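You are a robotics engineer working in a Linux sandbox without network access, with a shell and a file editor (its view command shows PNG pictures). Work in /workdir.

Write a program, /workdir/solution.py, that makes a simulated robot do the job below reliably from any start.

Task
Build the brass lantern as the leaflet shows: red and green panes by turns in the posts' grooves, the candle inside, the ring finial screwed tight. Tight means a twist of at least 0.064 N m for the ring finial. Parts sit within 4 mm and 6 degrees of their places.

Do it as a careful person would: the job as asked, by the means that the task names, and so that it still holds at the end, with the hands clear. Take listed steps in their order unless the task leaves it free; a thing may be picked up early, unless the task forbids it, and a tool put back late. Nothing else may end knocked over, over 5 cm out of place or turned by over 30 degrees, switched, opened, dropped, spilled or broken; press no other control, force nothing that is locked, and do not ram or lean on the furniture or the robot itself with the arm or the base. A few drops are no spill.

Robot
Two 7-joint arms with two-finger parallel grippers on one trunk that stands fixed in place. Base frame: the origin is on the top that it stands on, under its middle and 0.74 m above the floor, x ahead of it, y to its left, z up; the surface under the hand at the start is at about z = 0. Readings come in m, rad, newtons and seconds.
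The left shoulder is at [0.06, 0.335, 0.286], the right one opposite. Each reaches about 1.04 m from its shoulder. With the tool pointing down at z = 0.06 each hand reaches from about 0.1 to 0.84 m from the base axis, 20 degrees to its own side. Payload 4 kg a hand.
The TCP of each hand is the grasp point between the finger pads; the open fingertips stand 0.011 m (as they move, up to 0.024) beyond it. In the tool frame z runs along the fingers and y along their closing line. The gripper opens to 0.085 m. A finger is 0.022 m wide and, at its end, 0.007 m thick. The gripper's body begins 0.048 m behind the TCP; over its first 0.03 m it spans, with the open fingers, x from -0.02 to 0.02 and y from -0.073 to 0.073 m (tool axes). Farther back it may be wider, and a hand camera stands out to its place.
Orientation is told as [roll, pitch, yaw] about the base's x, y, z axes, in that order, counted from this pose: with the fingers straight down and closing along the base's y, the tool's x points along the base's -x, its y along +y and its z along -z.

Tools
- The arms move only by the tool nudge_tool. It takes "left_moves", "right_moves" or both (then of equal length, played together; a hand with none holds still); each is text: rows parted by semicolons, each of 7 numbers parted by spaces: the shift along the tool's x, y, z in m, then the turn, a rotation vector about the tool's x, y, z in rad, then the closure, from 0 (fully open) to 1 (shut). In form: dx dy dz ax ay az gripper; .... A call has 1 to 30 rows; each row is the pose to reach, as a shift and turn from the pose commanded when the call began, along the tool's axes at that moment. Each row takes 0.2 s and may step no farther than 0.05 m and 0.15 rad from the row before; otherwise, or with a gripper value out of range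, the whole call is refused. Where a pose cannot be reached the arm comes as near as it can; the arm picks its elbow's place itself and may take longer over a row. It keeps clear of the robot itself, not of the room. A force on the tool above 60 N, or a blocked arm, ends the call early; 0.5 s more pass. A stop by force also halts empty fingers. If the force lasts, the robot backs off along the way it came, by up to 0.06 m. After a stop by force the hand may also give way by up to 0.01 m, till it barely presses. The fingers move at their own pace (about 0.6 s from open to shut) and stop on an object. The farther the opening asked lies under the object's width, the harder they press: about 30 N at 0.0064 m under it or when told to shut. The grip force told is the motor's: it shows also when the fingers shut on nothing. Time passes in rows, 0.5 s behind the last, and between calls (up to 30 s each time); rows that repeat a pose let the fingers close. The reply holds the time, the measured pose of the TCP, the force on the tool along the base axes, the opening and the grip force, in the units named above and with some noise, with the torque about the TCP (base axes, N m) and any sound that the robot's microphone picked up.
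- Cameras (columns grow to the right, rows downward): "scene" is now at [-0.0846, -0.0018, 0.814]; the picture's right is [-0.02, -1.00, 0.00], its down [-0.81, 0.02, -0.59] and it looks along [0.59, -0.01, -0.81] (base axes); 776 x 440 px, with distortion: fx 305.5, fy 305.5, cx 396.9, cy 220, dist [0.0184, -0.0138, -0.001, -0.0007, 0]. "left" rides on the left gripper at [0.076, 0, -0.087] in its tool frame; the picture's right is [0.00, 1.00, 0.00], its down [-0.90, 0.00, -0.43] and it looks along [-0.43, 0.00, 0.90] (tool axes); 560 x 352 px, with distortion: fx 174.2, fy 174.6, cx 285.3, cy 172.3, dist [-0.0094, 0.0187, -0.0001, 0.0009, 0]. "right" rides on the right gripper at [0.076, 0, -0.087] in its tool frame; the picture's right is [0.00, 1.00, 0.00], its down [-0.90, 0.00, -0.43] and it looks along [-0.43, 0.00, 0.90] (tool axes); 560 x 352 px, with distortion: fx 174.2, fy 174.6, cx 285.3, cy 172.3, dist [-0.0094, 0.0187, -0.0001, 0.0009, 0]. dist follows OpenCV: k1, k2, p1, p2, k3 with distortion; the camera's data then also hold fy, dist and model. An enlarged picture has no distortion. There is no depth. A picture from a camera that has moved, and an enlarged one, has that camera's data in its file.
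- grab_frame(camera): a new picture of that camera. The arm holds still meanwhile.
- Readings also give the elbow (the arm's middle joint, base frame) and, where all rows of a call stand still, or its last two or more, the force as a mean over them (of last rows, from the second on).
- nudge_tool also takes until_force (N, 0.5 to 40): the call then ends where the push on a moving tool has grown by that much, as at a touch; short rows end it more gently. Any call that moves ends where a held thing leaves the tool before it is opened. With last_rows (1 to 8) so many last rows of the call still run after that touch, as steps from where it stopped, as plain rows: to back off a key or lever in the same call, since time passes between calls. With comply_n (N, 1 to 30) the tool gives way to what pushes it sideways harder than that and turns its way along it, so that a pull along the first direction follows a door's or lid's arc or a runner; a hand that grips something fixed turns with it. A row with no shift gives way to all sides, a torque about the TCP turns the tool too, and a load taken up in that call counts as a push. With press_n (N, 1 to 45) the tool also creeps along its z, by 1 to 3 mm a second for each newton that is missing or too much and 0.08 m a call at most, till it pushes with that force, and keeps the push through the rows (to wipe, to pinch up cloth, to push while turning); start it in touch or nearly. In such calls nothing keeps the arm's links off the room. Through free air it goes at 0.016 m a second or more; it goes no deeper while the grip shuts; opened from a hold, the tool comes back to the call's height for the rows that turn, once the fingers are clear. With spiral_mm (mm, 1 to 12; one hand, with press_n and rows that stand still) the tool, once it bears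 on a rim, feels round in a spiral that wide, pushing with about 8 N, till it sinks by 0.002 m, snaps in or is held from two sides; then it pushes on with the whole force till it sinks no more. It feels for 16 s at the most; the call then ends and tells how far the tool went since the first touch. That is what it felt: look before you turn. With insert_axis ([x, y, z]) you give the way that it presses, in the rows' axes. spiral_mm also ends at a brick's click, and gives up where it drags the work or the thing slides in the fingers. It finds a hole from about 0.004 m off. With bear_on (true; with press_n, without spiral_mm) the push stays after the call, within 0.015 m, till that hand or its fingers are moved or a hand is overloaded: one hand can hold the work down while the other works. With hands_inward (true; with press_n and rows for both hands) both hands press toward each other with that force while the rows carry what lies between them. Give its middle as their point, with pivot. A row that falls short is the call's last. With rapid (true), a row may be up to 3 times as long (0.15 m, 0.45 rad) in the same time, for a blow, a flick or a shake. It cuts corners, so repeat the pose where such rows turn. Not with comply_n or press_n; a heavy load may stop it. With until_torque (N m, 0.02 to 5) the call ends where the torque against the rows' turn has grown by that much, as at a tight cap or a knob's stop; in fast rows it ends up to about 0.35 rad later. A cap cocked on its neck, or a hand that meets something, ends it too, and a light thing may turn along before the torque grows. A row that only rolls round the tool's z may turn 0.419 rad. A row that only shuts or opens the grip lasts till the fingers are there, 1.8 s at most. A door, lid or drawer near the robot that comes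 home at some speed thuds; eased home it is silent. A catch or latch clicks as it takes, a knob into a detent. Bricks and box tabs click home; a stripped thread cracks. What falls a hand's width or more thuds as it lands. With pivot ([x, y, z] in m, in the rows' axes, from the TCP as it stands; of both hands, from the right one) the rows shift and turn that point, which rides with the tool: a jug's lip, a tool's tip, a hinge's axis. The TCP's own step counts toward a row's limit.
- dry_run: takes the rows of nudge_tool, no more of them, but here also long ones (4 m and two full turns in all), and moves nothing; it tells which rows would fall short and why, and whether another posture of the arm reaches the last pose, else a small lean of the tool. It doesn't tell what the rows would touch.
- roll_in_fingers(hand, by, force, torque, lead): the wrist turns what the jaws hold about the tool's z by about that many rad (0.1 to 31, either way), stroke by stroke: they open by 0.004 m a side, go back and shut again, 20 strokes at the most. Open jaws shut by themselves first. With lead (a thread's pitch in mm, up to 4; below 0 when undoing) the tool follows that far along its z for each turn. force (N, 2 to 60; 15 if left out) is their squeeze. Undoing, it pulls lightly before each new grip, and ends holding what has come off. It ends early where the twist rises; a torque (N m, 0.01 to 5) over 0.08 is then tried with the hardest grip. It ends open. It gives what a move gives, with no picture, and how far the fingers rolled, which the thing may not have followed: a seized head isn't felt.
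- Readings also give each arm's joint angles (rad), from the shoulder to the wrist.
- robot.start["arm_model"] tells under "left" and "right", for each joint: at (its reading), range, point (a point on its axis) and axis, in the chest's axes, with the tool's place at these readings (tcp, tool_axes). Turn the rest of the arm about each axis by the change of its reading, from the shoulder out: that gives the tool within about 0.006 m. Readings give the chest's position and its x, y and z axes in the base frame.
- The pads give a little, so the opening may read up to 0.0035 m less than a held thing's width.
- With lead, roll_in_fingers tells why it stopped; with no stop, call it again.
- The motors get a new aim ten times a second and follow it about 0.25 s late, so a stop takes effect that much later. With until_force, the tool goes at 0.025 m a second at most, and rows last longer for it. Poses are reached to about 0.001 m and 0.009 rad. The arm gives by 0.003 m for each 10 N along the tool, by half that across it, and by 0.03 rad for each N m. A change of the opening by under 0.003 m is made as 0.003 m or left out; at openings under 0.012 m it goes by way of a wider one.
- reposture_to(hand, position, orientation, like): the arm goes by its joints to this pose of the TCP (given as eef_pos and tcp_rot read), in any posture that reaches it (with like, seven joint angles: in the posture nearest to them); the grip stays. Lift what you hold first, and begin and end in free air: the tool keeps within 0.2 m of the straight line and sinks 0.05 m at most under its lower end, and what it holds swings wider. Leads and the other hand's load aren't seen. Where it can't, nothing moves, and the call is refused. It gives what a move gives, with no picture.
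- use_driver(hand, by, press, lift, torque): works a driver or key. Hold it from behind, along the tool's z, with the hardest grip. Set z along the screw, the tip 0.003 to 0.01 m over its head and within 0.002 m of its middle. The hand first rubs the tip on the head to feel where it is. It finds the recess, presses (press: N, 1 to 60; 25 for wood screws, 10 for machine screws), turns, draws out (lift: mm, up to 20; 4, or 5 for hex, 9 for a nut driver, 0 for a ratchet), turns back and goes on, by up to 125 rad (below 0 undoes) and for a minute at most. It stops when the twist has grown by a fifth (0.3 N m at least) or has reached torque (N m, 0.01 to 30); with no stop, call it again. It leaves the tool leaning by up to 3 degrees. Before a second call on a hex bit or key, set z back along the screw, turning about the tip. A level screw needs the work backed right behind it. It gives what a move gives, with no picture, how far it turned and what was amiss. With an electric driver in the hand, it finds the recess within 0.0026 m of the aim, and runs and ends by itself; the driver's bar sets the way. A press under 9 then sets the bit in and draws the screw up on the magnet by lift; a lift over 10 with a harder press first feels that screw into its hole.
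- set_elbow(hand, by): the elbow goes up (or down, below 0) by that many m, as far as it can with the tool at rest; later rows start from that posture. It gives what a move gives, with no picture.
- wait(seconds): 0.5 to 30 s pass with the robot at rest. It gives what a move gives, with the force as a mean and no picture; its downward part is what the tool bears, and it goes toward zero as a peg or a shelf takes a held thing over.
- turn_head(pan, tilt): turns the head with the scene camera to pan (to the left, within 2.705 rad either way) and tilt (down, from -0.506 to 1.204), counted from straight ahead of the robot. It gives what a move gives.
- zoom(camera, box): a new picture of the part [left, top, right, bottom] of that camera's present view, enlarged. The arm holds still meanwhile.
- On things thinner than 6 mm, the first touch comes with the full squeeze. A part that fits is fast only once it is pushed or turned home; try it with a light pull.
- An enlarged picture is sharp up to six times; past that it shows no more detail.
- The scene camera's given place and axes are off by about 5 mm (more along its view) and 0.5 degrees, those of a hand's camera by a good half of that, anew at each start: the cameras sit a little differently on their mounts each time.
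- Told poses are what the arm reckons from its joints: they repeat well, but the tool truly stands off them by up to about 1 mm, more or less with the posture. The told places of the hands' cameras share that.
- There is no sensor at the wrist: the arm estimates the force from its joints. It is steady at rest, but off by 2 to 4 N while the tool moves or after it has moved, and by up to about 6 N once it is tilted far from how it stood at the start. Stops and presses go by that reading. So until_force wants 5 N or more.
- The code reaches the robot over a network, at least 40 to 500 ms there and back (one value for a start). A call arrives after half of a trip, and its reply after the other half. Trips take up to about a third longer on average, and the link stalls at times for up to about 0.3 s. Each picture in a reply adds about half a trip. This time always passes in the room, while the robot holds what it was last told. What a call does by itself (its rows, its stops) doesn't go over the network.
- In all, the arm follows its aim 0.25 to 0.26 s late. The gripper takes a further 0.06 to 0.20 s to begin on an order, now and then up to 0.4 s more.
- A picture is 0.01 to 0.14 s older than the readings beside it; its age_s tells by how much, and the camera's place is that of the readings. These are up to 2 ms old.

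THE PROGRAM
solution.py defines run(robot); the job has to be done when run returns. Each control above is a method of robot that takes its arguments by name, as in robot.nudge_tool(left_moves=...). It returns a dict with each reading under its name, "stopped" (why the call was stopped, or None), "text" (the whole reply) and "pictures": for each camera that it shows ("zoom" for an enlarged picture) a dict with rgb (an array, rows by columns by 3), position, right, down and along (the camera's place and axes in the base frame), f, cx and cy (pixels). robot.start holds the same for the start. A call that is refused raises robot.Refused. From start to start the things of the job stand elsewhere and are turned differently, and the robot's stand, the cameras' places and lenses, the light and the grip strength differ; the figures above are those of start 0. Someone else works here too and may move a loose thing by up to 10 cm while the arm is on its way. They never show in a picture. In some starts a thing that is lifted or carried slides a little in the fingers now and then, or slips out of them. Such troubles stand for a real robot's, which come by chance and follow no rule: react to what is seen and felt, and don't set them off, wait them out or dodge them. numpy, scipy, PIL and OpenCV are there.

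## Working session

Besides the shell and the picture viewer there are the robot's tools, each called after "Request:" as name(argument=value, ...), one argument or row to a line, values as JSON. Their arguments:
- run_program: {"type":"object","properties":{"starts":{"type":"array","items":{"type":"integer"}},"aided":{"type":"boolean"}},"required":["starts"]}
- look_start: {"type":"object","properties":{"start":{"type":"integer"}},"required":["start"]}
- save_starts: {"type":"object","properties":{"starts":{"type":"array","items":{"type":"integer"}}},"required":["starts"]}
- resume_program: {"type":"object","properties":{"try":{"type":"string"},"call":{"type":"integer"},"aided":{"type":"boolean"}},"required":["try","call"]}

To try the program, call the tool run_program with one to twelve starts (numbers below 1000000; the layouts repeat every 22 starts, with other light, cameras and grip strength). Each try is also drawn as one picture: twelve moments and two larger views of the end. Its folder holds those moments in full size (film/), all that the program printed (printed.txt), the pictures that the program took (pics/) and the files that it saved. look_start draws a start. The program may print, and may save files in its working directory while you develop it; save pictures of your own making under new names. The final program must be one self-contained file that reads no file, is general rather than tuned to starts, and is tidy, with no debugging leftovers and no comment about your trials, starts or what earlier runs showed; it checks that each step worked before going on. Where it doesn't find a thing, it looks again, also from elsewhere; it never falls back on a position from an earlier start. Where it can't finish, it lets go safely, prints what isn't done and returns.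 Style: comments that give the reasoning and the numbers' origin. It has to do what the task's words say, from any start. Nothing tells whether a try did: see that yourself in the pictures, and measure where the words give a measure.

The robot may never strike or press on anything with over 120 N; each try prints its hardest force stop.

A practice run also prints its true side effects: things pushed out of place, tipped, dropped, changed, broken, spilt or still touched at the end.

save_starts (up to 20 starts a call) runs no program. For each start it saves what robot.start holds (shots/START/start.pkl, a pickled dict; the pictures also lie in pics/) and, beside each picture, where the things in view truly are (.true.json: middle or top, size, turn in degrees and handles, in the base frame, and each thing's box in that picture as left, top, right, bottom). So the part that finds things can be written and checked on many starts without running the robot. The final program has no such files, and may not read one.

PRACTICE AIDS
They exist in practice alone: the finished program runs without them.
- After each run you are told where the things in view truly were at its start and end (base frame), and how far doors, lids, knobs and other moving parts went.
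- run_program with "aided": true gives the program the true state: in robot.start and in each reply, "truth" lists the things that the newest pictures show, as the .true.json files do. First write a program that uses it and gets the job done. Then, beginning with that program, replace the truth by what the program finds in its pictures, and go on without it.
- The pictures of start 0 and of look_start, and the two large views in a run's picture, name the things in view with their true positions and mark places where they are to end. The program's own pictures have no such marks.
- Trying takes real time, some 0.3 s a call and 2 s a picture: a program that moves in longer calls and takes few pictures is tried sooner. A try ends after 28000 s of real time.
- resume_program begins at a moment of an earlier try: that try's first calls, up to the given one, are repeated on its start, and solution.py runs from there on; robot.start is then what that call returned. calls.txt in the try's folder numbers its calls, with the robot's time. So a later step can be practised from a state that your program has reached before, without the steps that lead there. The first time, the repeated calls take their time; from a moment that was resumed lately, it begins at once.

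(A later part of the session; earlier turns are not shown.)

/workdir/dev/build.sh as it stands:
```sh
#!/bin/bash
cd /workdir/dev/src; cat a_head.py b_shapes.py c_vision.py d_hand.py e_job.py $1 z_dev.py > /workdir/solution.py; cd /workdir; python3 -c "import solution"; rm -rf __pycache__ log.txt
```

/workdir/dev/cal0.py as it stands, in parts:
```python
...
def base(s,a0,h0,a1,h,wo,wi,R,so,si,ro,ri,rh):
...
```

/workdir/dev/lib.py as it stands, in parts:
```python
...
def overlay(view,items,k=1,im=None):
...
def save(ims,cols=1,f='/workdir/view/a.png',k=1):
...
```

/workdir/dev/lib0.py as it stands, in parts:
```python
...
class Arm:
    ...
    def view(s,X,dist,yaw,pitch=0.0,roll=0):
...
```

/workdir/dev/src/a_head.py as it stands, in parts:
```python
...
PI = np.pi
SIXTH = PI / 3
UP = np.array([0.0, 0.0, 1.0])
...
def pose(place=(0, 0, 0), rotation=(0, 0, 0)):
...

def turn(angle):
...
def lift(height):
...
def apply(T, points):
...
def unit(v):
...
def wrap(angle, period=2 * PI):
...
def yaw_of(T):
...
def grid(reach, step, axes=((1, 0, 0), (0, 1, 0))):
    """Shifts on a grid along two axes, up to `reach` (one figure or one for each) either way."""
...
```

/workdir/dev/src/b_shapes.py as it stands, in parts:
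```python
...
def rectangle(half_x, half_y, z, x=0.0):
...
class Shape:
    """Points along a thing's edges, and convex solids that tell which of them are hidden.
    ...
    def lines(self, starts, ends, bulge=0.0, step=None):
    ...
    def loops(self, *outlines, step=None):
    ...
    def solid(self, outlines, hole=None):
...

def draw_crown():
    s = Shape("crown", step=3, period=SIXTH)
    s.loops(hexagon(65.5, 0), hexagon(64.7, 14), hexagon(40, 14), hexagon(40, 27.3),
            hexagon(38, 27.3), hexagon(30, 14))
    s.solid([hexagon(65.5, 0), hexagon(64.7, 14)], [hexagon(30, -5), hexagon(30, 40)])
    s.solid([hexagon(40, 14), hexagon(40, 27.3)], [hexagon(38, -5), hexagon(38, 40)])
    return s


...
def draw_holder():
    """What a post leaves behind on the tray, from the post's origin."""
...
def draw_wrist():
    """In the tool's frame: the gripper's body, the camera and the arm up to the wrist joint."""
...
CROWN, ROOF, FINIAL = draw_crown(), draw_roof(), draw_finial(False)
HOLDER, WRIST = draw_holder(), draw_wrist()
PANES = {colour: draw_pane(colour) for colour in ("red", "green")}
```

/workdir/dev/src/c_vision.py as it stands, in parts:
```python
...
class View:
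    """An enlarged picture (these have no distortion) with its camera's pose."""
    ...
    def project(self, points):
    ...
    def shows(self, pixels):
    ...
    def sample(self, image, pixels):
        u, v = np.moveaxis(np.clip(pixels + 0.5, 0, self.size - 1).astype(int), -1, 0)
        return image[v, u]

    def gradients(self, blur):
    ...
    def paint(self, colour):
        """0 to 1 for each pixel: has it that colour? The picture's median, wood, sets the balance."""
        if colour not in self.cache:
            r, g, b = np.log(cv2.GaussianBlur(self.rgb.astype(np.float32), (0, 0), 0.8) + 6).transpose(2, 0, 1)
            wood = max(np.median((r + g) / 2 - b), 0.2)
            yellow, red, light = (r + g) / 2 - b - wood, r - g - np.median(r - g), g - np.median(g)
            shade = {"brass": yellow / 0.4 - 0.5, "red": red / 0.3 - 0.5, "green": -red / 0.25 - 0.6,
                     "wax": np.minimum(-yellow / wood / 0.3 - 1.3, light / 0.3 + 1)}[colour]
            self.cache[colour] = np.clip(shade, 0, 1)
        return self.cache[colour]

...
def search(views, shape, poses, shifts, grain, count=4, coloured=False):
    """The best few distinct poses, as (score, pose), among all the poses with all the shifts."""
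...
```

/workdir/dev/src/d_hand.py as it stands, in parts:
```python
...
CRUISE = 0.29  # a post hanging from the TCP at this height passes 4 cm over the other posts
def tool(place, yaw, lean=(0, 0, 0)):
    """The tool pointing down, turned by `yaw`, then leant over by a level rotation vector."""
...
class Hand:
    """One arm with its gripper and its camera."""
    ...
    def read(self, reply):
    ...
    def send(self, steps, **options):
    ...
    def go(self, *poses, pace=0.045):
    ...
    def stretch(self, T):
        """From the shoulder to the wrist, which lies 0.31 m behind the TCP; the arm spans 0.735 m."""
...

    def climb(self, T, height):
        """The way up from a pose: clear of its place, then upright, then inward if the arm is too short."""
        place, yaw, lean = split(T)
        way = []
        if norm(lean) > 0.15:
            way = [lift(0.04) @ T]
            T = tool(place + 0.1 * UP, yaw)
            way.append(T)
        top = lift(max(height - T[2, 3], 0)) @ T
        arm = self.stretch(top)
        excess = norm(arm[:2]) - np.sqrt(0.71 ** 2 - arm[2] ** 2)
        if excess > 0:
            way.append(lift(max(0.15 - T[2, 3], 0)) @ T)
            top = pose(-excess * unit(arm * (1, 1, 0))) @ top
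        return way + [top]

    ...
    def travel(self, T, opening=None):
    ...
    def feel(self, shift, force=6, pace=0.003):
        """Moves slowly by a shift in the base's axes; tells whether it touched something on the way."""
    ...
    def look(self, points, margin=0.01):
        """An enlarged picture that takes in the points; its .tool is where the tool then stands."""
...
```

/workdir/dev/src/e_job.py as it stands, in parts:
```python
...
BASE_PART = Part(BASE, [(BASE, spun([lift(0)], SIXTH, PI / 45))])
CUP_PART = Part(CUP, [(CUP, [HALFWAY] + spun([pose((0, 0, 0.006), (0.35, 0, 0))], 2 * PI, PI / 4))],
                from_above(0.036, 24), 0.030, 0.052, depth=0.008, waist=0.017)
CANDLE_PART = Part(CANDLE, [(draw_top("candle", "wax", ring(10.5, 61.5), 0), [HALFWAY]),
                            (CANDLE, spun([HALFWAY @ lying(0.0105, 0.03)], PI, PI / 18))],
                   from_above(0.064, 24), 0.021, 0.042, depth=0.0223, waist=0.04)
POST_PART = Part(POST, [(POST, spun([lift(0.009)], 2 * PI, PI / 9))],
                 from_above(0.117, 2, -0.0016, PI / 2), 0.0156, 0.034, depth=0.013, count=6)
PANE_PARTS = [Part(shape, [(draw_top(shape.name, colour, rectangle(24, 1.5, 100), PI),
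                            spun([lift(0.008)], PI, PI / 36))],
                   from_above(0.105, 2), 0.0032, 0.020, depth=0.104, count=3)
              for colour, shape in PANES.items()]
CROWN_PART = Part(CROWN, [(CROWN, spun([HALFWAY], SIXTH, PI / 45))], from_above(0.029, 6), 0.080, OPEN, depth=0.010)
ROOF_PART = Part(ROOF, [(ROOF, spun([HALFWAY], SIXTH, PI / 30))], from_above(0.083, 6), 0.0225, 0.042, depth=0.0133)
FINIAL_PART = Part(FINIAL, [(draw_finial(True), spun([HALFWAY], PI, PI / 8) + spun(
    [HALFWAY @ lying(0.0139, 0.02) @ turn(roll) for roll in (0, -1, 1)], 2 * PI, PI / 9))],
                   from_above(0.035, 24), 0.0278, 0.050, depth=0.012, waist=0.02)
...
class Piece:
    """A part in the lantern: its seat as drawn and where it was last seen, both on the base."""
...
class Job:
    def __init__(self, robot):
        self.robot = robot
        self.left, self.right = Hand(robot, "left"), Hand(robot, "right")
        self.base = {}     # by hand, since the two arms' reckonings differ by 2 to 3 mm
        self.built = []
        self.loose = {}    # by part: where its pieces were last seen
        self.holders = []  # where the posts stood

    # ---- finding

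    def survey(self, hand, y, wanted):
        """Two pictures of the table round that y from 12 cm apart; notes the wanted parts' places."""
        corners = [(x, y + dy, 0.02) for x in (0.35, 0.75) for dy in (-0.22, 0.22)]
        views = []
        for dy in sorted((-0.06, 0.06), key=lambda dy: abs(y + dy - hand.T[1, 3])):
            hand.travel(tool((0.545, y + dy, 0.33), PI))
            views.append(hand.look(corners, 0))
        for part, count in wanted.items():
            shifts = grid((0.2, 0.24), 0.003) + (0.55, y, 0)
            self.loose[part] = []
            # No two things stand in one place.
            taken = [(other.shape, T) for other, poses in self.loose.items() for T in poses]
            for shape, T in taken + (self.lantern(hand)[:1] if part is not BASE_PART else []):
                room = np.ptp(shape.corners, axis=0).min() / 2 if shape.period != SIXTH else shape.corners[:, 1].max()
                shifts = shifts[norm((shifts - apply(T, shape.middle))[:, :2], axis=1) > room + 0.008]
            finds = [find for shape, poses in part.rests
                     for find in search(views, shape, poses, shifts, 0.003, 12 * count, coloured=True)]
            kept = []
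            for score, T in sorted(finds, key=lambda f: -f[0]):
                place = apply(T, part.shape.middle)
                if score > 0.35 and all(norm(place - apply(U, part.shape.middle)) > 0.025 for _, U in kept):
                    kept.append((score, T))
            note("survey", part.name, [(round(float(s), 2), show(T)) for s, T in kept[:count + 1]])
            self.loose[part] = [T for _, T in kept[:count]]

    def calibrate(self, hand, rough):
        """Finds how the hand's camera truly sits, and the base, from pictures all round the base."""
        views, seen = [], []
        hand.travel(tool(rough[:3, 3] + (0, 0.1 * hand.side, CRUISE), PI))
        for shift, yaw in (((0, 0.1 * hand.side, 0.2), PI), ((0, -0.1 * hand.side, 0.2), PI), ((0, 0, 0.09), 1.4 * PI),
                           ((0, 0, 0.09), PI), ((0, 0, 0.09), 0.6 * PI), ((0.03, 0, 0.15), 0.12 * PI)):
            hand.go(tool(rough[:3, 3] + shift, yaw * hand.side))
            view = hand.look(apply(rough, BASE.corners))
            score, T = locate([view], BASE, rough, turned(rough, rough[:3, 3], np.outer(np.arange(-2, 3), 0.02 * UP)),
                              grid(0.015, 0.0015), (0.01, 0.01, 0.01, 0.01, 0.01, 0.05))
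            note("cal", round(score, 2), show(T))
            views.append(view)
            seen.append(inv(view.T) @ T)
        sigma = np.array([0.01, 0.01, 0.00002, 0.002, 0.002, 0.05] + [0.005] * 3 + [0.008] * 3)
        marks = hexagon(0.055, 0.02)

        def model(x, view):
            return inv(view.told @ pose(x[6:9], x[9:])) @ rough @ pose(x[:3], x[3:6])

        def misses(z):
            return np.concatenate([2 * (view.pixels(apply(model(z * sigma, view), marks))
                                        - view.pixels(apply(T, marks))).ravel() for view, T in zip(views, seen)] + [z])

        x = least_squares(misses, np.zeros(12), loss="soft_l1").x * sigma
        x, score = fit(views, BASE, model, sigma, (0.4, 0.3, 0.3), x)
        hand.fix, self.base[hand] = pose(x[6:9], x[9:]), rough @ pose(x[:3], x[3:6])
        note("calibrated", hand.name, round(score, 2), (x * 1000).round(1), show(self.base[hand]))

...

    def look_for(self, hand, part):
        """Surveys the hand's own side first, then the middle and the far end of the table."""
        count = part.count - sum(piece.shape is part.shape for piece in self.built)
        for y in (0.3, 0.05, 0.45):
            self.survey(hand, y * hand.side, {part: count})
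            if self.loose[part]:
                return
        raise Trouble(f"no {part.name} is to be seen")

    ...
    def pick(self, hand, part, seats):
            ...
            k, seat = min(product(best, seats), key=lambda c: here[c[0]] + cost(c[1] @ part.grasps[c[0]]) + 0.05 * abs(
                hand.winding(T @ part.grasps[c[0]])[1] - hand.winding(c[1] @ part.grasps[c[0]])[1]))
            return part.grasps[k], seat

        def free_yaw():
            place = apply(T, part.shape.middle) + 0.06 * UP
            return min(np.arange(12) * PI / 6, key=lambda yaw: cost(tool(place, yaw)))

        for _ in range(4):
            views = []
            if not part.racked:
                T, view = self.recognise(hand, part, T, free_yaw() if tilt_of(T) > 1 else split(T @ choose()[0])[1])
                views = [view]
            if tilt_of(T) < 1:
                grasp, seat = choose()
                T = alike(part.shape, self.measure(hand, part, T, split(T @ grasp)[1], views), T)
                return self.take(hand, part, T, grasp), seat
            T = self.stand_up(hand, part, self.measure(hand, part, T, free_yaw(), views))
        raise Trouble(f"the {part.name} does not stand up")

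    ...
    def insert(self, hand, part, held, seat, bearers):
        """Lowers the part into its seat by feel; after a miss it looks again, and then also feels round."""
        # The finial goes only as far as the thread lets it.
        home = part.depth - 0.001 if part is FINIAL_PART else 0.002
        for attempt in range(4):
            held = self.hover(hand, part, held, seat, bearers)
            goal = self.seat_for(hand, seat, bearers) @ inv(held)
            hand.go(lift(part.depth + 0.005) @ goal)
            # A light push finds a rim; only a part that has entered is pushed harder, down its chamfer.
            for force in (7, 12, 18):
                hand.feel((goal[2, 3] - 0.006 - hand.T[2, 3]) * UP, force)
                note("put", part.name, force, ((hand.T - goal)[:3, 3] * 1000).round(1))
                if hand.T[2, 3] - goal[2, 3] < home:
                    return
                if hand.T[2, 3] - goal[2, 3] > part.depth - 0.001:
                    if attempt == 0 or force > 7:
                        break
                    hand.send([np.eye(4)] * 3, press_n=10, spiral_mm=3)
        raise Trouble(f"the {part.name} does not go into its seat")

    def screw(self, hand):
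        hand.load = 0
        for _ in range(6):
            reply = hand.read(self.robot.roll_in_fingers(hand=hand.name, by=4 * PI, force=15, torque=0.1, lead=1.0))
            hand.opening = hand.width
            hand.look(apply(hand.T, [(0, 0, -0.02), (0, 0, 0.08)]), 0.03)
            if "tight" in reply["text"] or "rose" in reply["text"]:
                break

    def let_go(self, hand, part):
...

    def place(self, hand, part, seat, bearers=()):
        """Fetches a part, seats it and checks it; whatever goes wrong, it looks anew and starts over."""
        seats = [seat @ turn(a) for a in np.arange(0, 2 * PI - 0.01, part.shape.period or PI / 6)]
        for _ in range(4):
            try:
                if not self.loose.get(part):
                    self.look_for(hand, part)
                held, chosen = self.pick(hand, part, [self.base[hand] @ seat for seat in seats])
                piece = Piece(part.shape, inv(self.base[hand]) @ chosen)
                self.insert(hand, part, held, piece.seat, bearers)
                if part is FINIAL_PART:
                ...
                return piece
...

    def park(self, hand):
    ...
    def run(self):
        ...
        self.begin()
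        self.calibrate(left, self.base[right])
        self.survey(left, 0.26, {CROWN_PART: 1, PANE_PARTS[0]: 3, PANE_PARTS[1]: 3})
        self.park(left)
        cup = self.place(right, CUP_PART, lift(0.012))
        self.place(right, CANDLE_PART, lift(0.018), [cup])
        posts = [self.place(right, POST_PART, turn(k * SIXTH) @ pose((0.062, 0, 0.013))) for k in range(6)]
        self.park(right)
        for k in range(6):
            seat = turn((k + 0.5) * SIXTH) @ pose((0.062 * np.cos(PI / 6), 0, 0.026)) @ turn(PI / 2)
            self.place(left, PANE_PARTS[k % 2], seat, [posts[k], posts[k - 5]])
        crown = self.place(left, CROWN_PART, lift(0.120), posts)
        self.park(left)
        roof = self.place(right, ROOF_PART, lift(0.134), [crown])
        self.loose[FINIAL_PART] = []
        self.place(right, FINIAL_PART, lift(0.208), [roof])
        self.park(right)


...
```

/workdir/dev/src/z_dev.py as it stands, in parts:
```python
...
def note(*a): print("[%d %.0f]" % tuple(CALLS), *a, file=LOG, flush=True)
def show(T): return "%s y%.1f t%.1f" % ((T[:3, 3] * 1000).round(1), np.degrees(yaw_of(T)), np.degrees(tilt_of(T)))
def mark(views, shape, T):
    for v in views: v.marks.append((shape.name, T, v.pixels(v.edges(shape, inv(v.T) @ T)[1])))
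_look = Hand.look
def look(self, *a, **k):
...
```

View /workdir/view/a.png

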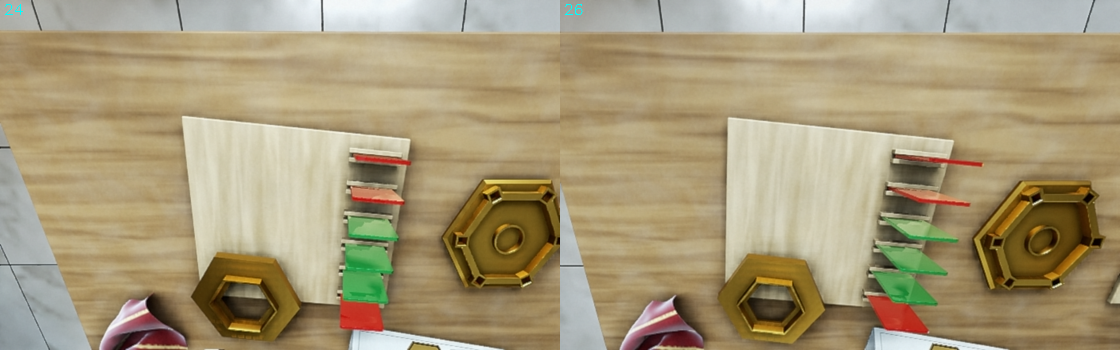

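```bash
cd /workdir; cat > dev/t_pane.py <<'E'
exec(open('/workdir/dev/lib.py').read())
def spun(rests,period,step): return [turn(a)@T for T in rests for a in np.arange(0,period-1e-6,step)]
# the rack as one shape
def draw_row():
    s=Shape("row","glass",period=PI)
    for k in range(6):
        o=rectangle(24,1.5,100)+(0,(k-2.5)*35,0); s.loops(o); s.solid([o,o-UP])
    return s
ROW=draw_row()
_p=View.paint
def paint(self,c): return np.maximum(_p(self,'red'),_p(self,'green')) if c=='glass' else _p(self,c)
View.paint=paint
out=[]
for s in (1,2,3,5,6,8,9,10,11,16,17,18):
    S=pickle.load(open(f'/workdir/runs/011_start{s}/shots.pkl','rb')); v=View(S['0_left'])
    tr=[x for x in S['0_left']['truth'] if 'pane' in x['name']]
    t=time.time(); c=search([v],ROW,spun([lift(.008)],PI,PI/90),grid((.12,.2),.003)+(.53,.2,0),.003,count=6,coloured=True); t=time.time()-t
    pc=np.mean([x['centre'] for x in tr],0)
    T=c[0][1]; cols=[]
    for k in range(6):
        P=apply(T,[(x,(k-2.5)*.035,z) for x in (-.015,0,.015) for z in (.1,.099)])
        cols.append('%.1f/%.1f'%tuple(v.sample(v.paint(c_),v.project(P)).mean() for c_ in ('red','green')))
    print(s,len(tr),'%.1fs'%t,' '.join('%.2f(%.0f,%.0f)'%(sc,norm((T[:3,3]-pc)[:2])*1000,np.degrees(wrap(yaw_of(T)-np.radians(tr[0]['yaw']),PI))) for sc,T in c),cols, ''.join(x['name'][0] for x in sorted(tr,key=lambda x:-x['centre'][0])))
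    out.append(overlay(v,[(ROW,c[0][1])]))
save(out,4,k=.6)
E
python3 dev/t_pane.py
```

```text
1 6 2.2s 0.68(5,0) 0.64(11,-2) 0.63(11,2) 0.63(30,2) 0.60(5,2) 0.60(31,4) ['1.0/0.0', '1.0/0.0', '0.0/1.0', '0.0/1.0', '0.0/1.0', '1.0/0.0'] rrgggr
2 6 0.8s 0.61(3,1) 0.60(1,-1) 0.59(35,1) 0.55(35,-1) 0.55(35,3) 0.54(3,-3) ['0.0/0.0', '0.7/0.0', '0.0/0.7', '0.0/1.0', '0.0/1.0', '1.0/0.0'] rrgggr
3 6 1.2s 0.70(4,-1) 0.65(34,-1) 0.65(3,1) 0.62(34,1) 0.60(3,-3) 0.60(7,-3) ['1.0/0.0', '1.0/0.0', '0.0/1.0', '0.0/1.0', '0.0/1.0', '1.0/0.0'] rrgggr
5 6 1.5s 0.72(29,2) 0.68(29,0) 0.67(9,0) 0.65(29,0) 0.63(29,2) 0.63(8,-2) ['1.0/0.0', '0.0/1.0', '0.0/1.0', '0.0/1.0', '1.0/0.0', '0.0/0.0'] rrgggr
6 6 0.9s 0.62(38,2) 0.61(38,0) 0.58(38,-2) 0.57(2,0) 0.57(38,4) 0.56(38,0) ['0.0/0.0', '0.9/0.0', '1.0/0.0', '0.0/1.0', '0.0/1.0', '0.0/1.0'] rrgggr
8 6 0.9s 0.63(34,1) 0.62(4,1) 0.60(2,-1) 0.58(6,-1) 0.58(6,3) 0.58(34,-1) ['0.0/0.0', '1.0/0.0', '1.0/0.0', '0.0/1.0', '0.0/1.0', '0.0/1.0'] rrgggr
9 6 1.0s 0.72(37,1) 0.70(37,3) 0.69(37,-1) 0.67(1,-1) 0.66(37,3) 0.64(3,-3) ['1.0/0.0', '0.0/1.0', '0.0/1.0', '0.0/1.0', '1.0/0.0', '0.0/0.0'] rrgggr
10 6 0.8s 0.69(2,0) 0.63(2,2) 0.62(36,0) 0.61(36,-2) 0.61(2,-2) 0.60(5,-2) ['1.0/0.0', '1.0/0.0', '0.0/1.0', '0.0/1.0', '0.0/1.0', '1.0/0.0'] rrgggr
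11 6 1.1s 0.70(3,2) 0.68(68,0) 0.68(33,0) 0.68(1,0) 0.66(69,-2) 0.65(68,4) ['1.0/0.0', '0.8/0.0', '0.0/1.0', '0.0/1.0', '0.0/1.0', '1.0/0.0'] rrgggr
16 6 1.1s 0.73(2,-1) 0.67(5,1) 0.66(36,3) 0.65(5,-3) 0.64(1,1) 0.64(1,-3) ['0.7/0.0', '0.9/0.0', '0.0/1.0', '0.0/1.0', '0.0/1.0', '1.0/0.0'] rrgggr
17 6 1.6s 0.71(37,0) 0.70(37,2) 0.70(36,0) 0.68(37,4) 0.68(4,0) 0.68(38,0) ['1.0/0.0', '0.0/1.0', '0.0/1.0', '0.0/1.0', '1.0/0.0', '0.0/0.0'] rrgggr
18 6 1.2s 0.71(3,1) 0.66(6,-1) 0.65(3,-1) 0.65(3,3) 0.63(6,3) 0.63(34,3) ['1.0/0.0', '1.0/0.0', '0.0/1.0', '0.0/1.0', '0.0/1.0', '1.0/0.0'] rrgggr
```

```bash
cd /workdir; python3 - <<'E'
import re
s=open('dev/t_pane.py').read()
s=s.replace("o=rectangle(24,1.5,100)+(0,(k-2.5)*35,0); s.loops(o); s.solid([o,o-UP])",
"o,f=(rectangle(25,1.5,z)+(0,(k-2.5)*35,0) for z in (100,20)); s.loops(o); s.lines(o,f,step=8); s.solid([o,f])")
open('dev/t_pane.py','w').write(s)
E
python3 dev/t_pane.py
```

```text
1 6 1.8s 0.73(8,0) 0.71(9,-2) 0.67(8,-4) 0.64(8,-2) 0.64(11,-4) 0.60(9,-6) ['0.3/0.0', '0.4/0.0', '0.0/0.5', '0.0/0.7', '0.0/0.4', '0.9/0.0'] rrgggr
2 6 1.1s 0.69(3,-1) 0.67(1,1) 0.60(6,-3) 0.59(35,-1) 0.58(4,3) 0.57(9,-5) ['0.0/0.0', '0.5/0.0', '0.0/0.9', '0.0/0.9', '0.0/1.0', '1.0/0.0'] rrgggr
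3 6 1.7s 0.69(4,-3) 0.67(1,-5) 0.65(1,-1) 0.63(7,-1) 0.62(4,1) 0.61(3,-7) ['0.3/0.0', '0.6/0.0', '0.0/0.9', '0.0/1.0', '0.0/1.0', '0.7/0.0'] rrgggr
5 6 1.9s 0.71(8,-2) 0.69(29,0) 0.68(9,-4) 0.68(8,0) 0.63(29,0) 0.63(8,-4) ['0.5/0.0', '0.9/0.0', '0.0/1.0', '0.0/1.0', '0.0/1.0', '1.0/0.0'] rrgggr
6 6 1.3s 0.72(5,0) 0.69(5,-2) 0.68(6,2) 0.63(7,-4) 0.60(8,4) 0.60(6,-2) ['0.0/0.0', '0.4/0.0', '0.0/1.0', '0.0/1.0', '0.0/1.0', '1.0/0.0'] rrgggr
8 6 0.9s 0.67(3,-1) 0.65(1,-3) 0.62(6,1) 0.60(3,-5) 0.58(1,1) 0.57(34,1) ['0.6/0.0', '0.3/0.0', '0.0/0.5', '0.0/0.3', '0.0/0.9', '0.2/0.0'] rrgggr
9 6 0.9s 0.73(1,-1) 0.71(37,5) 0.70(37,1) 0.68(37,-1) 0.67(37,3) 0.66(3,1) ['1.0/0.0', '1.0/0.0', '0.0/1.0', '0.0/1.0', '0.0/1.0', '1.0/0.0'] rrgggr
10 6 0.8s 0.63(3,0) 0.63(3,-2) 0.60(5,4) 0.58(3,2) 0.57(5,-4) 0.56(36,-2) ['0.6/0.0', '1.0/0.0', '0.0/1.0', '0.0/1.0', '0.0/1.0', '0.6/0.0'] rrgggr
11 6 1.0s 0.70(68,2) 0.63(3,0) 0.63(69,0) 0.62(33,2) 0.61(69,4) 0.61(68,-2) ['0.0/1.0', '0.0/1.0', '0.0/1.0', '1.0/0.0', '0.0/0.0', '0.0/0.0'] rrgggr
16 6 1.0s 0.71(2,-1) 0.64(5,-3) 0.63(36,1) 0.61(1,-3) 0.60(34,-3) 0.60(1,1) ['0.7/0.0', '0.9/0.0', '0.0/1.0', '0.0/1.0', '0.0/1.0', '1.0/0.0'] rrgggr
17 6 1.8s 0.71(3,0) 0.69(6,-2) 0.67(36,2) 0.67(1,-2) 0.66(37,0) 0.65(36,0) ['1.0/0.0', '1.0/0.0', '0.0/1.0', '0.0/1.0', '0.0/1.0', '0.9/0.0'] rrgggr
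18 6 0.8s 0.62(6,-1) 0.60(6,-3) 0.58(39,-1) 0.57(7,-5) 0.57(7,1) 0.55(6,-5) ['0.0/0.0', '0.2/0.0', '0.0/0.5', '0.0/0.3', '0.0/1.0', '0.4/0.0'] rrgggr
```

```bash
cd /workdir/dev/src; python3 - <<'E'
def rep(f,a,b):
    s=open(f).read(); assert s.count(a)==1,(f,a,s.count(a)); open(f,'w').write(s.replace(a,b))
rep('b_shapes.py','''def draw_crown():''','''def draw_rack():
    """The six panes as they come: in a row along y, 35 apart."""
    s = Shape("rack", "glass", period=PI)
    for y in (np.arange(6) - 2.5) * 35:
        top, foot = (rectangle(25, 1.5, z) + (0, y, 0) for z in (100, 20))
        s.loops(top)
        s.lines(top, foot, step=8)
        s.solid([top, foot])
    return s


def draw_crown():''')
rep('b_shapes.py','HOLDER, WRIST = draw_holder(), draw_wrist()','RACK, HOLDER, WRIST = draw_rack(), draw_holder(), draw_wrist()')
rep('c_vision.py','''            shade = {"brass": yellow / 0.4 - 0.5, "red": red / 0.3 - 0.5, "green": -red / 0.25 - 0.6,
                     "wax": np.minimum(-yellow / wood / 0.3 - 1.3, light / 0.3 + 1)}[colour]
            self.cache[colour] = np.clip(shade, 0, 1)
''','''            shades = {"brass": yellow / 0.4 - 0.5, "red": red / 0.3 - 0.5, "green": -red / 0.25 - 0.6,
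                      "wax": np.minimum(-yellow / wood / 0.3 - 1.3, light / 0.3 + 1)}
            shades["glass"] = np.maximum(shades["red"], shades["green"])
            self.cache.update({name: np.clip(shade, 0, 1) for name, shade in shades.items()})
''')
rep('c_vision.py','''        return image[v, u]
''','''        return image[v, u] * self.shows(pixels)
''')
rep('d_hand.py','''    def climb(self, T, height):''','''    def drawn_in(self, T):
        """The pose moved level toward the shoulder as far as need be to leave 2.5 cm of reach."""
        arm = self.stretch(T)
        excess = norm(arm[:2]) - np.sqrt(0.71 ** 2 - arm[2] ** 2)
        return pose(-max(excess, 0) * unit(arm * (1, 1, 0))) @ T

    def climb(self, T, height):''')
rep('d_hand.py','''        arm = self.stretch(top)
        excess = norm(arm[:2]) - np.sqrt(0.71 ** 2 - arm[2] ** 2)
        if excess > 0:
            way.append(lift(max(0.15 - T[2, 3], 0)) @ T)
            top = pose(-excess * unit(arm * (1, 1, 0))) @ top
        return way + [top]''','''        if norm(self.stretch(top)) > 0.71:
            way.append(lift(max(0.15 - T[2, 3], 0)) @ T)
        return way + [self.drawn_in(top)]''')
E
python3 - <<'E'
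import numpy as np
# how far does drawn_in move the tool at cruise height in the worst layouts?
for R in (0.657,0.68,0.70,0.715):
    print(R, R-np.sqrt(.71**2-.314**2), 'max TCP z straight up', np.sqrt(.735**2-R**2)+.286-.31)
E
```

```text
0.657 0.02020804025176326 max TCP z straight up 0.3055087252259033
0.68 0.04320804025176328 max TCP z straight up 0.2549713246912662
0.7 0.06320804025176319 max TCP z straight up 0.20010934831014976
0.715 0.0782080402517632 max TCP z straight up 0.14629386365926406
```

```bash
cd /workdir/dev/src; python3 - <<'E'
def rep(f,a,b):
    s=open(f).read(); assert s.count(a)==1,(f,a,s.count(a)); open(f,'w').write(s.replace(a,b))
rep('d_hand.py','''        if norm(self.stretch(top)) > 0.71:
            way.append(lift(max(0.15 - T[2, 3], 0)) @ T)
        return way + [self.drawn_in(top)]''','''        arm = self.stretch(T)
        room = np.sqrt(max(0.725 ** 2 - norm(arm[:2]) ** 2, 0)) - arm[2]
        return way + [lift(np.clip(room, 0, top[2, 3] - T[2, 3])) @ T, self.drawn_in(top)]''')
f='e_job.py'
rep(f,'''        hand.travel(tool(rough[:3, 3] + (0, 0.1 * hand.side, CRUISE), PI))
''','''        hand.travel(hand.drawn_in(tool(rough[:3, 3] + (0, 0.1 * hand.side, CRUISE), PI)))
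''')
rep(f,'''            hand.go(tool(rough[:3, 3] + shift, yaw * hand.side))''','''            hand.go(hand.drawn_in(tool(rough[:3, 3] + shift, yaw * hand.side)))''')
rep(f,'''    def survey(self, hand, y, wanted):
        """Two pictures of the table round that y from 12 cm apart; notes the wanted parts' places."""
        corners = [(x, y + dy, 0.02) for x in (0.35, 0.75) for dy in (-0.22, 0.22)]
''','''    def find_panes(self, views, shifts):
        """The whole row is surer to spot than any one pane; the three reddest are the red ones."""
        for score, rack in search(views, RACK, spun([lift(0.008)], PI, PI / 90), shifts, 0.003, 1, coloured=True):
            face = grid((0.018, 0.006), 0.003, ((1, 0, 0), UP)) + 0.094 * UP
            panes = [rack @ pose((0, y, 0)) for y in (np.arange(6) - 2.5) * 0.035]
            panes.sort(key=lambda T: sum(view.sample(view.paint("green") - view.paint("red"),
                                                     view.project(apply(T, face))).mean() for view in views))
            note("rack", round(score, 2), [show(T) for T in panes])
            mark(views, RACK, rack)
            if score > 0.5:
                self.loose[PANE_PARTS[0]], self.loose[PANE_PARTS[1]] = panes[:3], panes[3:]

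    def survey(self, hand, y, wanted):
        """Two pictures of the table round that y from 12 cm apart; notes the wanted parts' places."""
        corners = [(x, y + dy, 0.02) for x in (0.335, 0.75) for dy in (-0.22, 0.22)]
''')
rep(f,'''            self.loose[part] = [T for _, T in kept[:count]]
''','''            self.loose[part] = [T for _, T in kept[:count]]
        return views
''')
rep(f,'''        self.survey(left, 0.26, {CROWN_PART: 1, PANE_PARTS[0]: 3, PANE_PARTS[1]: 3})
        self.park(left)
        cup = self.place(right, CUP_PART, lift(0.012))
        self.place(right, CANDLE_PART, lift(0.018), [cup])
        posts = [self.place(right, POST_PART, turn(k * SIXTH) @ pose((0.062, 0, 0.013))) for k in range(6)]
        self.park(right)
        for k in range(6):
            seat = turn((k + 0.5) * SIXTH) @ pose((0.062 * np.cos(PI / 6), 0, 0.026)) @ turn(PI / 2)
            self.place(left, PANE_PARTS[k % 2], seat, [posts[k], posts[k - 5]])
        crown = self.place(left, CROWN_PART, lift(0.120), posts)
        self.park(left)
        roof = self.place(right, ROOF_PART, lift(0.134), [crown])
        self.loose[FINIAL_PART] = []
        self.place(right, FINIAL_PART, lift(0.208), [roof])
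        self.park(right)
''','''        self.find_panes(self.survey(left, 0.26, {CROWN_PART: 1}), grid((0.14, 0.24), 0.003) + (0.53, 0.22, 0))
        cup = self.place(CUP_PART, lift(0.012))
        self.place(CANDLE_PART, lift(0.018), [cup])
        sockets = [turn(k * SIXTH) @ pose((0.062, 0, 0.013)) for k in range(6)]
        # The far sockets come first, while the left hand still has posts within its reach.
        order = sorted(range(6), key=lambda k: -norm(right.stretch(self.base[right] @ sockets[k])[:2]))
        posts = {k: self.place(POST_PART, sockets[k]) for k in order}
        for k in range(6):
            seat = turn((k + 0.5) * SIXTH) @ pose((0.062 * np.cos(PI / 6), 0, 0.026)) @ turn(PI / 2)
            self.place(PANE_PARTS[k % 2], seat, [posts[k], posts[(k + 1) % 6]])
        crown = self.place(CROWN_PART, lift(0.120), list(posts.values()))
        roof = self.place(ROOF_PART, lift(0.134), [crown])
        self.place(FINIAL_PART, lift(0.208), [roof])
        self.park(self.busy)
''')
rep(f,'''        self.calibrate(left, self.base[right])
''','''        self.calibrate(self.use(left), self.base[right])
''')
rep(f,'''        self.holders = []  # where the posts stood
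''','''        self.holders = []  # where the posts stood
        self.busy = self.right
''')
rep(f,'''    def place(self, hand, part, seat, bearers=()):''','''    def use(self, hand):
        """One hand works at a time; the other waits at its side of the table."""
        if hand is not self.busy:
            self.park(self.busy)
        self.busy = hand
        return hand

    def assign(self, part, seat):
        """Gives the hand that is to fetch the next piece, and puts that piece first in its list."""
        def strain(hand, T):
            place = apply(T, part.shape.middle) * (1, 1, 0) + part.shape.top + 0.055 * UP
            over_seat = lift(part.depth + 0.008) @ self.base[hand] @ seat @ part.grasps[0]
            fetch, put = (norm(hand.stretch(U)) for U in (tool(place, 0), over_seat))
            return max(fetch, put, 0.7) + 0.02 * fetch + 0.001 * (hand is not self.busy)

        hand = min((self.left, self.right), key=lambda hand: min(strain(hand, T) for T in self.loose[part]))
        self.loose[part].sort(key=lambda T: strain(hand, T))
        return self.use(hand)

    def place(self, part, seat, bearers=()):''')
rep(f,'''        for _ in range(4):
            try:
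                if not self.loose.get(part):
                    self.look_for(hand, part)
''','''        dump(self, part)
        for _ in range(4):
            if not self.loose.get(part):
                self.look_for(part)
            hand = self.assign(part, seat)
            try:
''')
rep(f,'''    def look_for(self, hand, part):
        """Surveys the hand's own side first, then the middle and the far end of the table."""
        count = part.count - sum(piece.shape is part.shape for piece in self.built)
        for y in (0.3, 0.05, 0.45):
            self.survey(hand, y * hand.side, {part: count})
''','''    def look_for(self, part):
        """Surveys the part's own side first, then the middle, the far end and the other side."""
        count = part.count - sum(piece.shape is part.shape for piece in self.built)
        side = 1 if part in PANE_PARTS + [CROWN_PART] else -1
        for y in side * np.array([0.3, 0.05, 0.45, -0.25]):
            self.survey(self.use(self.left if y > 0 else self.right), y, {part: count})
''')
rep(f,'''            # A light push finds a rim; only a part that has entered is pushed harder, down its chamfer.
            for force in (7, 12, 18):
                hand.feel((goal[2, 3] - 0.006 - hand.T[2, 3]) * UP, force)
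                note("put", part.name, force, ((hand.T - goal)[:3, 3] * 1000).round(1))
                if hand.T[2, 3] - goal[2, 3] < home:
                    return
                if hand.T[2, 3] - goal[2, 3] > part.depth - 0.001:
                    if attempt == 0 or force > 7:
                        break
                    hand.send([np.eye(4)] * 3, press_n=10, spiral_mm=3)
''','''            for force in (7, 10, 10):
                hand.feel((goal[2, 3] - 0.006 - hand.T[2, 3]) * UP, force)
                short = hand.T[2, 3] - goal[2, 3]
                note("put", part.name, force, ((hand.T - goal)[:3, 3] * 1000).round(1))
                if short < home:
                    return
                if short > part.depth - 0.001 and attempt == 0:
                    break
                hand.send([np.eye(4)] * 3, press_n=8, spiral_mm=3)
''')
rep(f,'''        for _ in range(6):
            reply = hand.read(self.robot.roll_in_fingers(hand=hand.name, by=4 * PI, force=15, torque=0.1, lead=1.0))
            hand.opening = hand.width
            hand.look(apply(hand.T, [(0, 0, -0.02), (0, 0, 0.08)]), 0.03)
            if "tight" in reply["text"] or "rose" in reply["text"]:
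                break
''','''        dump(self, "screw")
        for _ in range(4):
            reply = hand.read(self.robot.roll_in_fingers(hand=hand.name, by=4 * PI, force=15, torque=0.1, lead=1.0))
            hand.opening = hand.width
            hand.look(apply(hand.T, [(0, 0, -0.02), (0, 0, 0.25)]), 0.06)
            if reply["stopped"] or reply["fingers rolled"] < 12:
                break
''')
s=open('z_dev.py').read()
s=s.replace('_look = Hand.look','''ALL = [BASE_PART, CUP_PART, CANDLE_PART, POST_PART, *PANE_PARTS, CROWN_PART, ROOF_PART, FINIAL_PART]; STATES = {}
def dump(j, what):
    L = lambda T: np.round(T, 6).tolist()
    STATES[CALLS[0]] = dict(busy=j.busy.name, base={h.name: L(T) for h, T in j.base.items()}, hands={h.name: (L(h.fix), h.opening, h.load) for h in (j.left, j.right)},
        built=[(p.shape.name, L(p.seat), L(p.T)) for p in j.built], loose={p.name: L(Ts) for p, Ts in j.loose.items()}, holders=L(j.holders))
    note("STATE", getattr(what, "name", what)); pickle.dump(STATES, open("states.pkl", "wb"))
def restore(robot, s):
    j = Job(robot); A = np.array; P = {p.name: p for p in ALL}; j.busy = getattr(j, s["busy"])
    j.base = {getattr(j, n): A(T) for n, T in s["base"].items()}; j.holders = list(A(s["holders"]))
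    for n, (fix, o, l) in s["hands"].items(): h = getattr(j, n); h.fix, h.opening, h.load = A(fix), o, l
    for n, seat, T in s["built"]: p = Piece(P[n].shape, A(seat)); p.T = A(T); j.built.append(p)
    j.loose = {P[n]: list(A(Ts)) for n, Ts in s["loose"].items()}
    return j
_look = Hand.look''',1)
open('z_dev.py','w').write(s)
E
cd /workdir; dev/build.sh
```

```text
(no output)
```

Request:
run_program(
  starts=[6,17,1,3],
  aided=true,
)

```text
start 6: the program ran to its end; ended at 337 s after 181 calls; force stops 0; side effects: none; picture: runs/015_start6/film.png
truly, at the start (base frame, m): lantern base middle [0.576, 0.072, 0.013], turned -168.0 degrees; grooved post middle [0.451, -0.21, 0.067], turned 0.0 degrees; grooved post middle [0.45, -0.157, 0.067], turned 0.0 degrees; grooved post middle [0.45, -0.104, 0.067], turned 0.0 degrees; grooved post middle [0.507, -0.21, 0.067], turned 0.0 degrees; grooved post middle [0.506, -0.157, 0.067], turned 0.0 degrees; grooved post middle [0.506, -0.104, 0.067], turned 0.0 degrees; red pane middle [0.613, 0.236, 0.058], turned 88.0 degrees; green pane middle [0.543, 0.239, 0.058], turned 88.0 degrees; red pane middle [0.578, 0.238, 0.058], turned 88.0 degrees; green pane middle [0.473, 0.241, 0.058], turned 88.0 degrees; red pane middle [0.438, 0.242, 0.058], turned 88.0 degrees; green pane middle [0.508, 0.24, 0.058], turned 88.0 degrees; candle cup middle [0.633, -0.28, 0.022], turned -152.0 degrees; lantern candle middle [0.572, -0.202, 0.039], turned -143.0 degrees; lantern crown middle [0.627, 0.391, 0.022], turned -140.0 degrees
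truly, at the end (base frame, m): lantern base middle [0.576, 0.072, 0.013], turned -168.0 degrees; grooved post middle [0.616, 0.027, 0.071], turned -47.0 degrees; grooved post middle [0.594, 0.129, 0.071], turned 72.0 degrees; grooved post middle [0.635, 0.085, 0.071], turned 12.0 degrees; grooved post middle [0.535, 0.116, 0.071], turned 132.0 degrees; grooved post middle [0.558, 0.015, 0.071], turned -108.0 degrees; grooved post middle [0.518, 0.059, 0.071], turned -168.0 degrees; red pane middle [0.613, 0.236, 0.058], turned 88.0 degrees; green pane middle [0.543, 0.239, 0.058], turned 88.0 degrees; red pane middle [0.578, 0.238, 0.058], turned 88.0 degrees; green pane middle [0.473, 0.241, 0.058], turned 88.0 degrees; red pane middle [0.438, 0.242, 0.058], turned 88.0 degrees; green pane middle [0.508, 0.24, 0.058], turned 88.0 degrees; candle cup middle [0.577, 0.072, 0.026], turned -140.0 degrees; lantern candle middle [0.577, 0.072, 0.049], turned -130.0 degrees; lantern crown middle [0.627, 0.391, 0.022], turned -140.0 degrees
the fingers missed the red pane; trying again
the red pane is not where it was seen; trying again
the red pane is not where it was seen; trying again
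the red pane is not where it was seen; trying again
uble(f"the {part.name} is not in place")
<run_path>.Trouble: the red pane is not in place

start 17: the program ran to its end; ended at 615 s after 217 calls; force stops 0; side effects: lantern finial on the floor; picture: runs/015_start17/film.png
truly, at the start (base frame, m): lantern base middle [0.49, -0.096, 0.013], turned -122.0 degrees; grooved post middle [0.45, -0.36, 0.067], turned 0.0 degrees; grooved post middle [0.45, -0.307, 0.067], turned 0.0 degrees; grooved post middle [0.45, -0.254, 0.067], turned 0.0 degrees; grooved post middle [0.506, -0.36, 0.067], turned 0.0 degrees; grooved post middle [0.506, -0.307, 0.067], turned 0.0 degrees; grooved post middle [0.506, -0.254, 0.067], turned 0.0 degrees; red pane middle [0.614, 0.096, 0.058], turned 86.0 degrees; green pane middle [0.544, 0.1, 0.058], turned 86.0 degrees; red pane middle [0.579, 0.098, 0.058], turned 86.0 degrees; green pane middle [0.474, 0.104, 0.058], turned 86.0 degrees; red pane middle [0.439, 0.107, 0.058], turned 86.0 degrees; green pane middle [0.509, 0.102, 0.058], turned 86.0 degrees; candle cup middle [0.438, -0.505, 0.018], turned -49.0 degrees; lantern candle middle [0.621, -0.39, 0.039], turned 111.0 degrees; lantern crown middle [0.553, 0.323, 0.021], turned 69.0 degrees
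truly, at the end (base frame, m): lantern base middle [0.49, -0.096, 0.013], turned -122.0 degrees; grooved post middle [0.522, -0.045, 0.071], turned 58.0 degrees; grooved post middle [0.549, -0.098, 0.071], turned -2.0 degrees; grooved post middle [0.391, -0.039, 0.008], turned -175.0 degrees; grooved post middle [0.518, -0.149, 0.071], turned -62.0 degrees; grooved post middle [0.43, -0.093, 0.071], turned 178.0 degrees; grooved post middle [0.458, -0.147, 0.071], turned -122.0 degrees; red pane middle [0.614, 0.096, 0.058], turned 86.0 degrees; green pane middle [0.544, 0.1, 0.058], turned 86.0 degrees; red pane middle [0.579, 0.098, 0.058], turned 86.0 degrees; green pane middle [0.474, 0.104, 0.058], turned 86.0 degrees; red pane middle [0.385, 0.119, 0.013], turned 87.0 degrees; green pane middle [0.509, 0.102, 0.058], turned 86.0 degrees; candle cup middle [0.489, -0.096, 0.026], turned -22.0 degrees; lantern candle middle [0.489, -0.095, 0.049], turned 139.0 degrees; lantern crown middle [0.553, 0.323, 0.021], turned 69.0 degrees
the red pane does not go into its seat; trying again
the red pane is not where it was seen; trying again
the red pane is not where it was seen; trying again
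the red pane is not where it was seen; trying again
uble(f"the {part.name} is not in place")
<run_path>.Trouble: the red pane is not in place

start 1: the program ran to its end; ended at 573 s after 215 calls; force stops 0; side effects: none; picture: runs/015_start1/film.png
truly, at the start (base frame, m): lantern base middle [0.544, -0.047, 0.013], turned -153.0 degrees; grooved post middle [0.451, -0.31, 0.067], turned 0.0 degrees; grooved post middle [0.451, -0.257, 0.067], turned 0.0 degrees; grooved post middle [0.451, -0.204, 0.067], turned 0.0 degrees; grooved post middle [0.507, -0.31, 0.067], turned 0.0 degrees; grooved post middle [0.507, -0.257, 0.067], turned 0.0 degrees; grooved post middle [0.507, -0.204, 0.067], turned 0.0 degrees; red pane middle [0.604, 0.124, 0.058], turned 76.0 degrees; green pane middle [0.536, 0.14, 0.058], turned 76.0 degrees; red pane middle [0.57, 0.132, 0.058], turned 76.0 degrees; green pane middle [0.468, 0.157, 0.058], turned 76.0 degrees; red pane middle [0.434, 0.165, 0.058], turned 76.0 degrees; green pane middle [0.502, 0.149, 0.058], turned 76.0 degrees; candle cup middle [0.678, -0.426, 0.014], turned 152.0 degrees; lantern candle middle [0.611, -0.289, 0.039], turned 56.0 degrees; lantern crown middle [0.588, 0.345, 0.022], turned 177.0 degrees
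truly, at the end (base frame, m): lantern base middle [0.544, -0.047, 0.013], turned -153.0 degrees; grooved post middle [0.598, -0.02, 0.071], turned 27.0 degrees; grooved post middle [0.547, 0.013, 0.071], turned 87.0 degrees; grooved post middle [0.595, -0.08, 0.071], turned -33.0 degrees; grooved post middle [0.494, -0.014, 0.071], turned 147.0 degrees; grooved post middle [0.541, -0.107, 0.071], turned -93.0 degrees; grooved post middle [0.491, -0.074, 0.071], turned -153.0 degrees; red pane middle [0.604, 0.124, 0.058], turned 76.0 degrees; green pane middle [0.536, 0.14, 0.058], turned 76.0 degrees; red pane middle [0.569, 0.144, 0.058], turned 76.0 degrees; green pane middle [0.468, 0.157, 0.058], turned 76.0 degrees; red pane middle [0.434, 0.165, 0.058], turned 76.0 degrees; green pane middle [0.502, 0.149, 0.058], turned 76.0 degrees; candle cup middle [0.544, -0.048, 0.026], turned 178.0 degrees; lantern candle middle [0.545, -0.047, 0.049], turned 53.0 degrees; lantern crown middle [0.588, 0.345, 0.022], turned 177.0 degrees
the fingers missed the red pane; trying again
the red pane is not where it was seen; trying again
the red pane does not go into its seat; trying again
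the red pane is not where it was seen; trying again
uble(f"the {part.name} is not in place")
<run_path>.Trouble: the red pane is not in place

start 3: the program ran to its end; ended at 374 s after 202 calls; force stops 0; side effects: none; picture: runs/015_start3/film.png
truly, at the start (base frame, m): lantern base middle [0.453, -0.001, 0.013], turned 2.0 degrees; grooved post middle [0.45, -0.26, 0.067], turned 0.0 degrees; grooved post middle [0.45, -0.207, 0.067], turned 0.0 degrees; grooved post middle [0.45, -0.154, 0.067], turned 0.0 degrees; grooved post middle [0.506, -0.26, 0.067], turned 0.0 degrees; grooved post middle [0.506, -0.207, 0.067], turned 0.0 degrees; grooved post middle [0.506, -0.154, 0.067], turned 0.0 degrees; red pane middle [0.62, 0.201, 0.058], turned 91.0 degrees; green pane middle [0.55, 0.201, 0.058], turned 91.0 degrees; red pane middle [0.585, 0.201, 0.058], turned 91.0 degrees; green pane middle [0.48, 0.2, 0.058], turned 91.0 degrees; red pane middle [0.445, 0.2, 0.058], turned 91.0 degrees; green pane middle [0.515, 0.2, 0.058], turned 91.0 degrees; candle cup middle [0.677, -0.402, 0.014], turned -135.0 degrees; lantern candle middle [0.626, -0.302, 0.039], turned -27.0 degrees; lantern crown middle [0.591, 0.383, 0.021], turned 43.0 degrees
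truly, at the end (base frame, m): lantern base middle [0.453, -0.001, 0.013], turned 2.0 degrees; grooved post middle [0.481, 0.051, 0.071], turned 62.0 degrees; grooved post middle [0.513, 0.0, 0.071], turned 2.0 degrees; grooved post middle [0.421, 0.049, 0.071], turned 121.0 degrees; grooved post middle [0.484, -0.052, 0.071], turned -58.0 degrees; grooved post middle [0.549, -0.105, 0.008], turned -75.0 degrees; grooved post middle [0.393, -0.003, 0.071], turned -178.0 degrees; red pane middle [0.62, 0.201, 0.058], turned 91.0 degrees; green pane middle [0.55, 0.201, 0.058], turned 91.0 degrees; red pane middle [0.585, 0.201, 0.058], turned 91.0 degrees; green pane middle [0.48, 0.2, 0.058], turned 91.0 degrees; red pane middle [0.445, 0.2, 0.058], turned 91.0 degrees; green pane middle [0.515, 0.2, 0.058], turned 91.0 degrees; candle cup middle [0.453, -0.002, 0.026], turned -116.0 degrees; lantern candle middle [0.453, -0.002, 0.049], turned -25.0 degrees; lantern crown middle [0.591, 0.383, 0.021], turned 43.0 degrees
what the right hand held slipped out of it; trying again
the post is not where it was seen; trying again
the post is not where it was seen; trying again
the post is not where it was seen; trying again
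the post is not where it was seen; trying again
 Trouble(f"the {part.name} is not in place")
<run_path>.Trouble: the post is not in place
```

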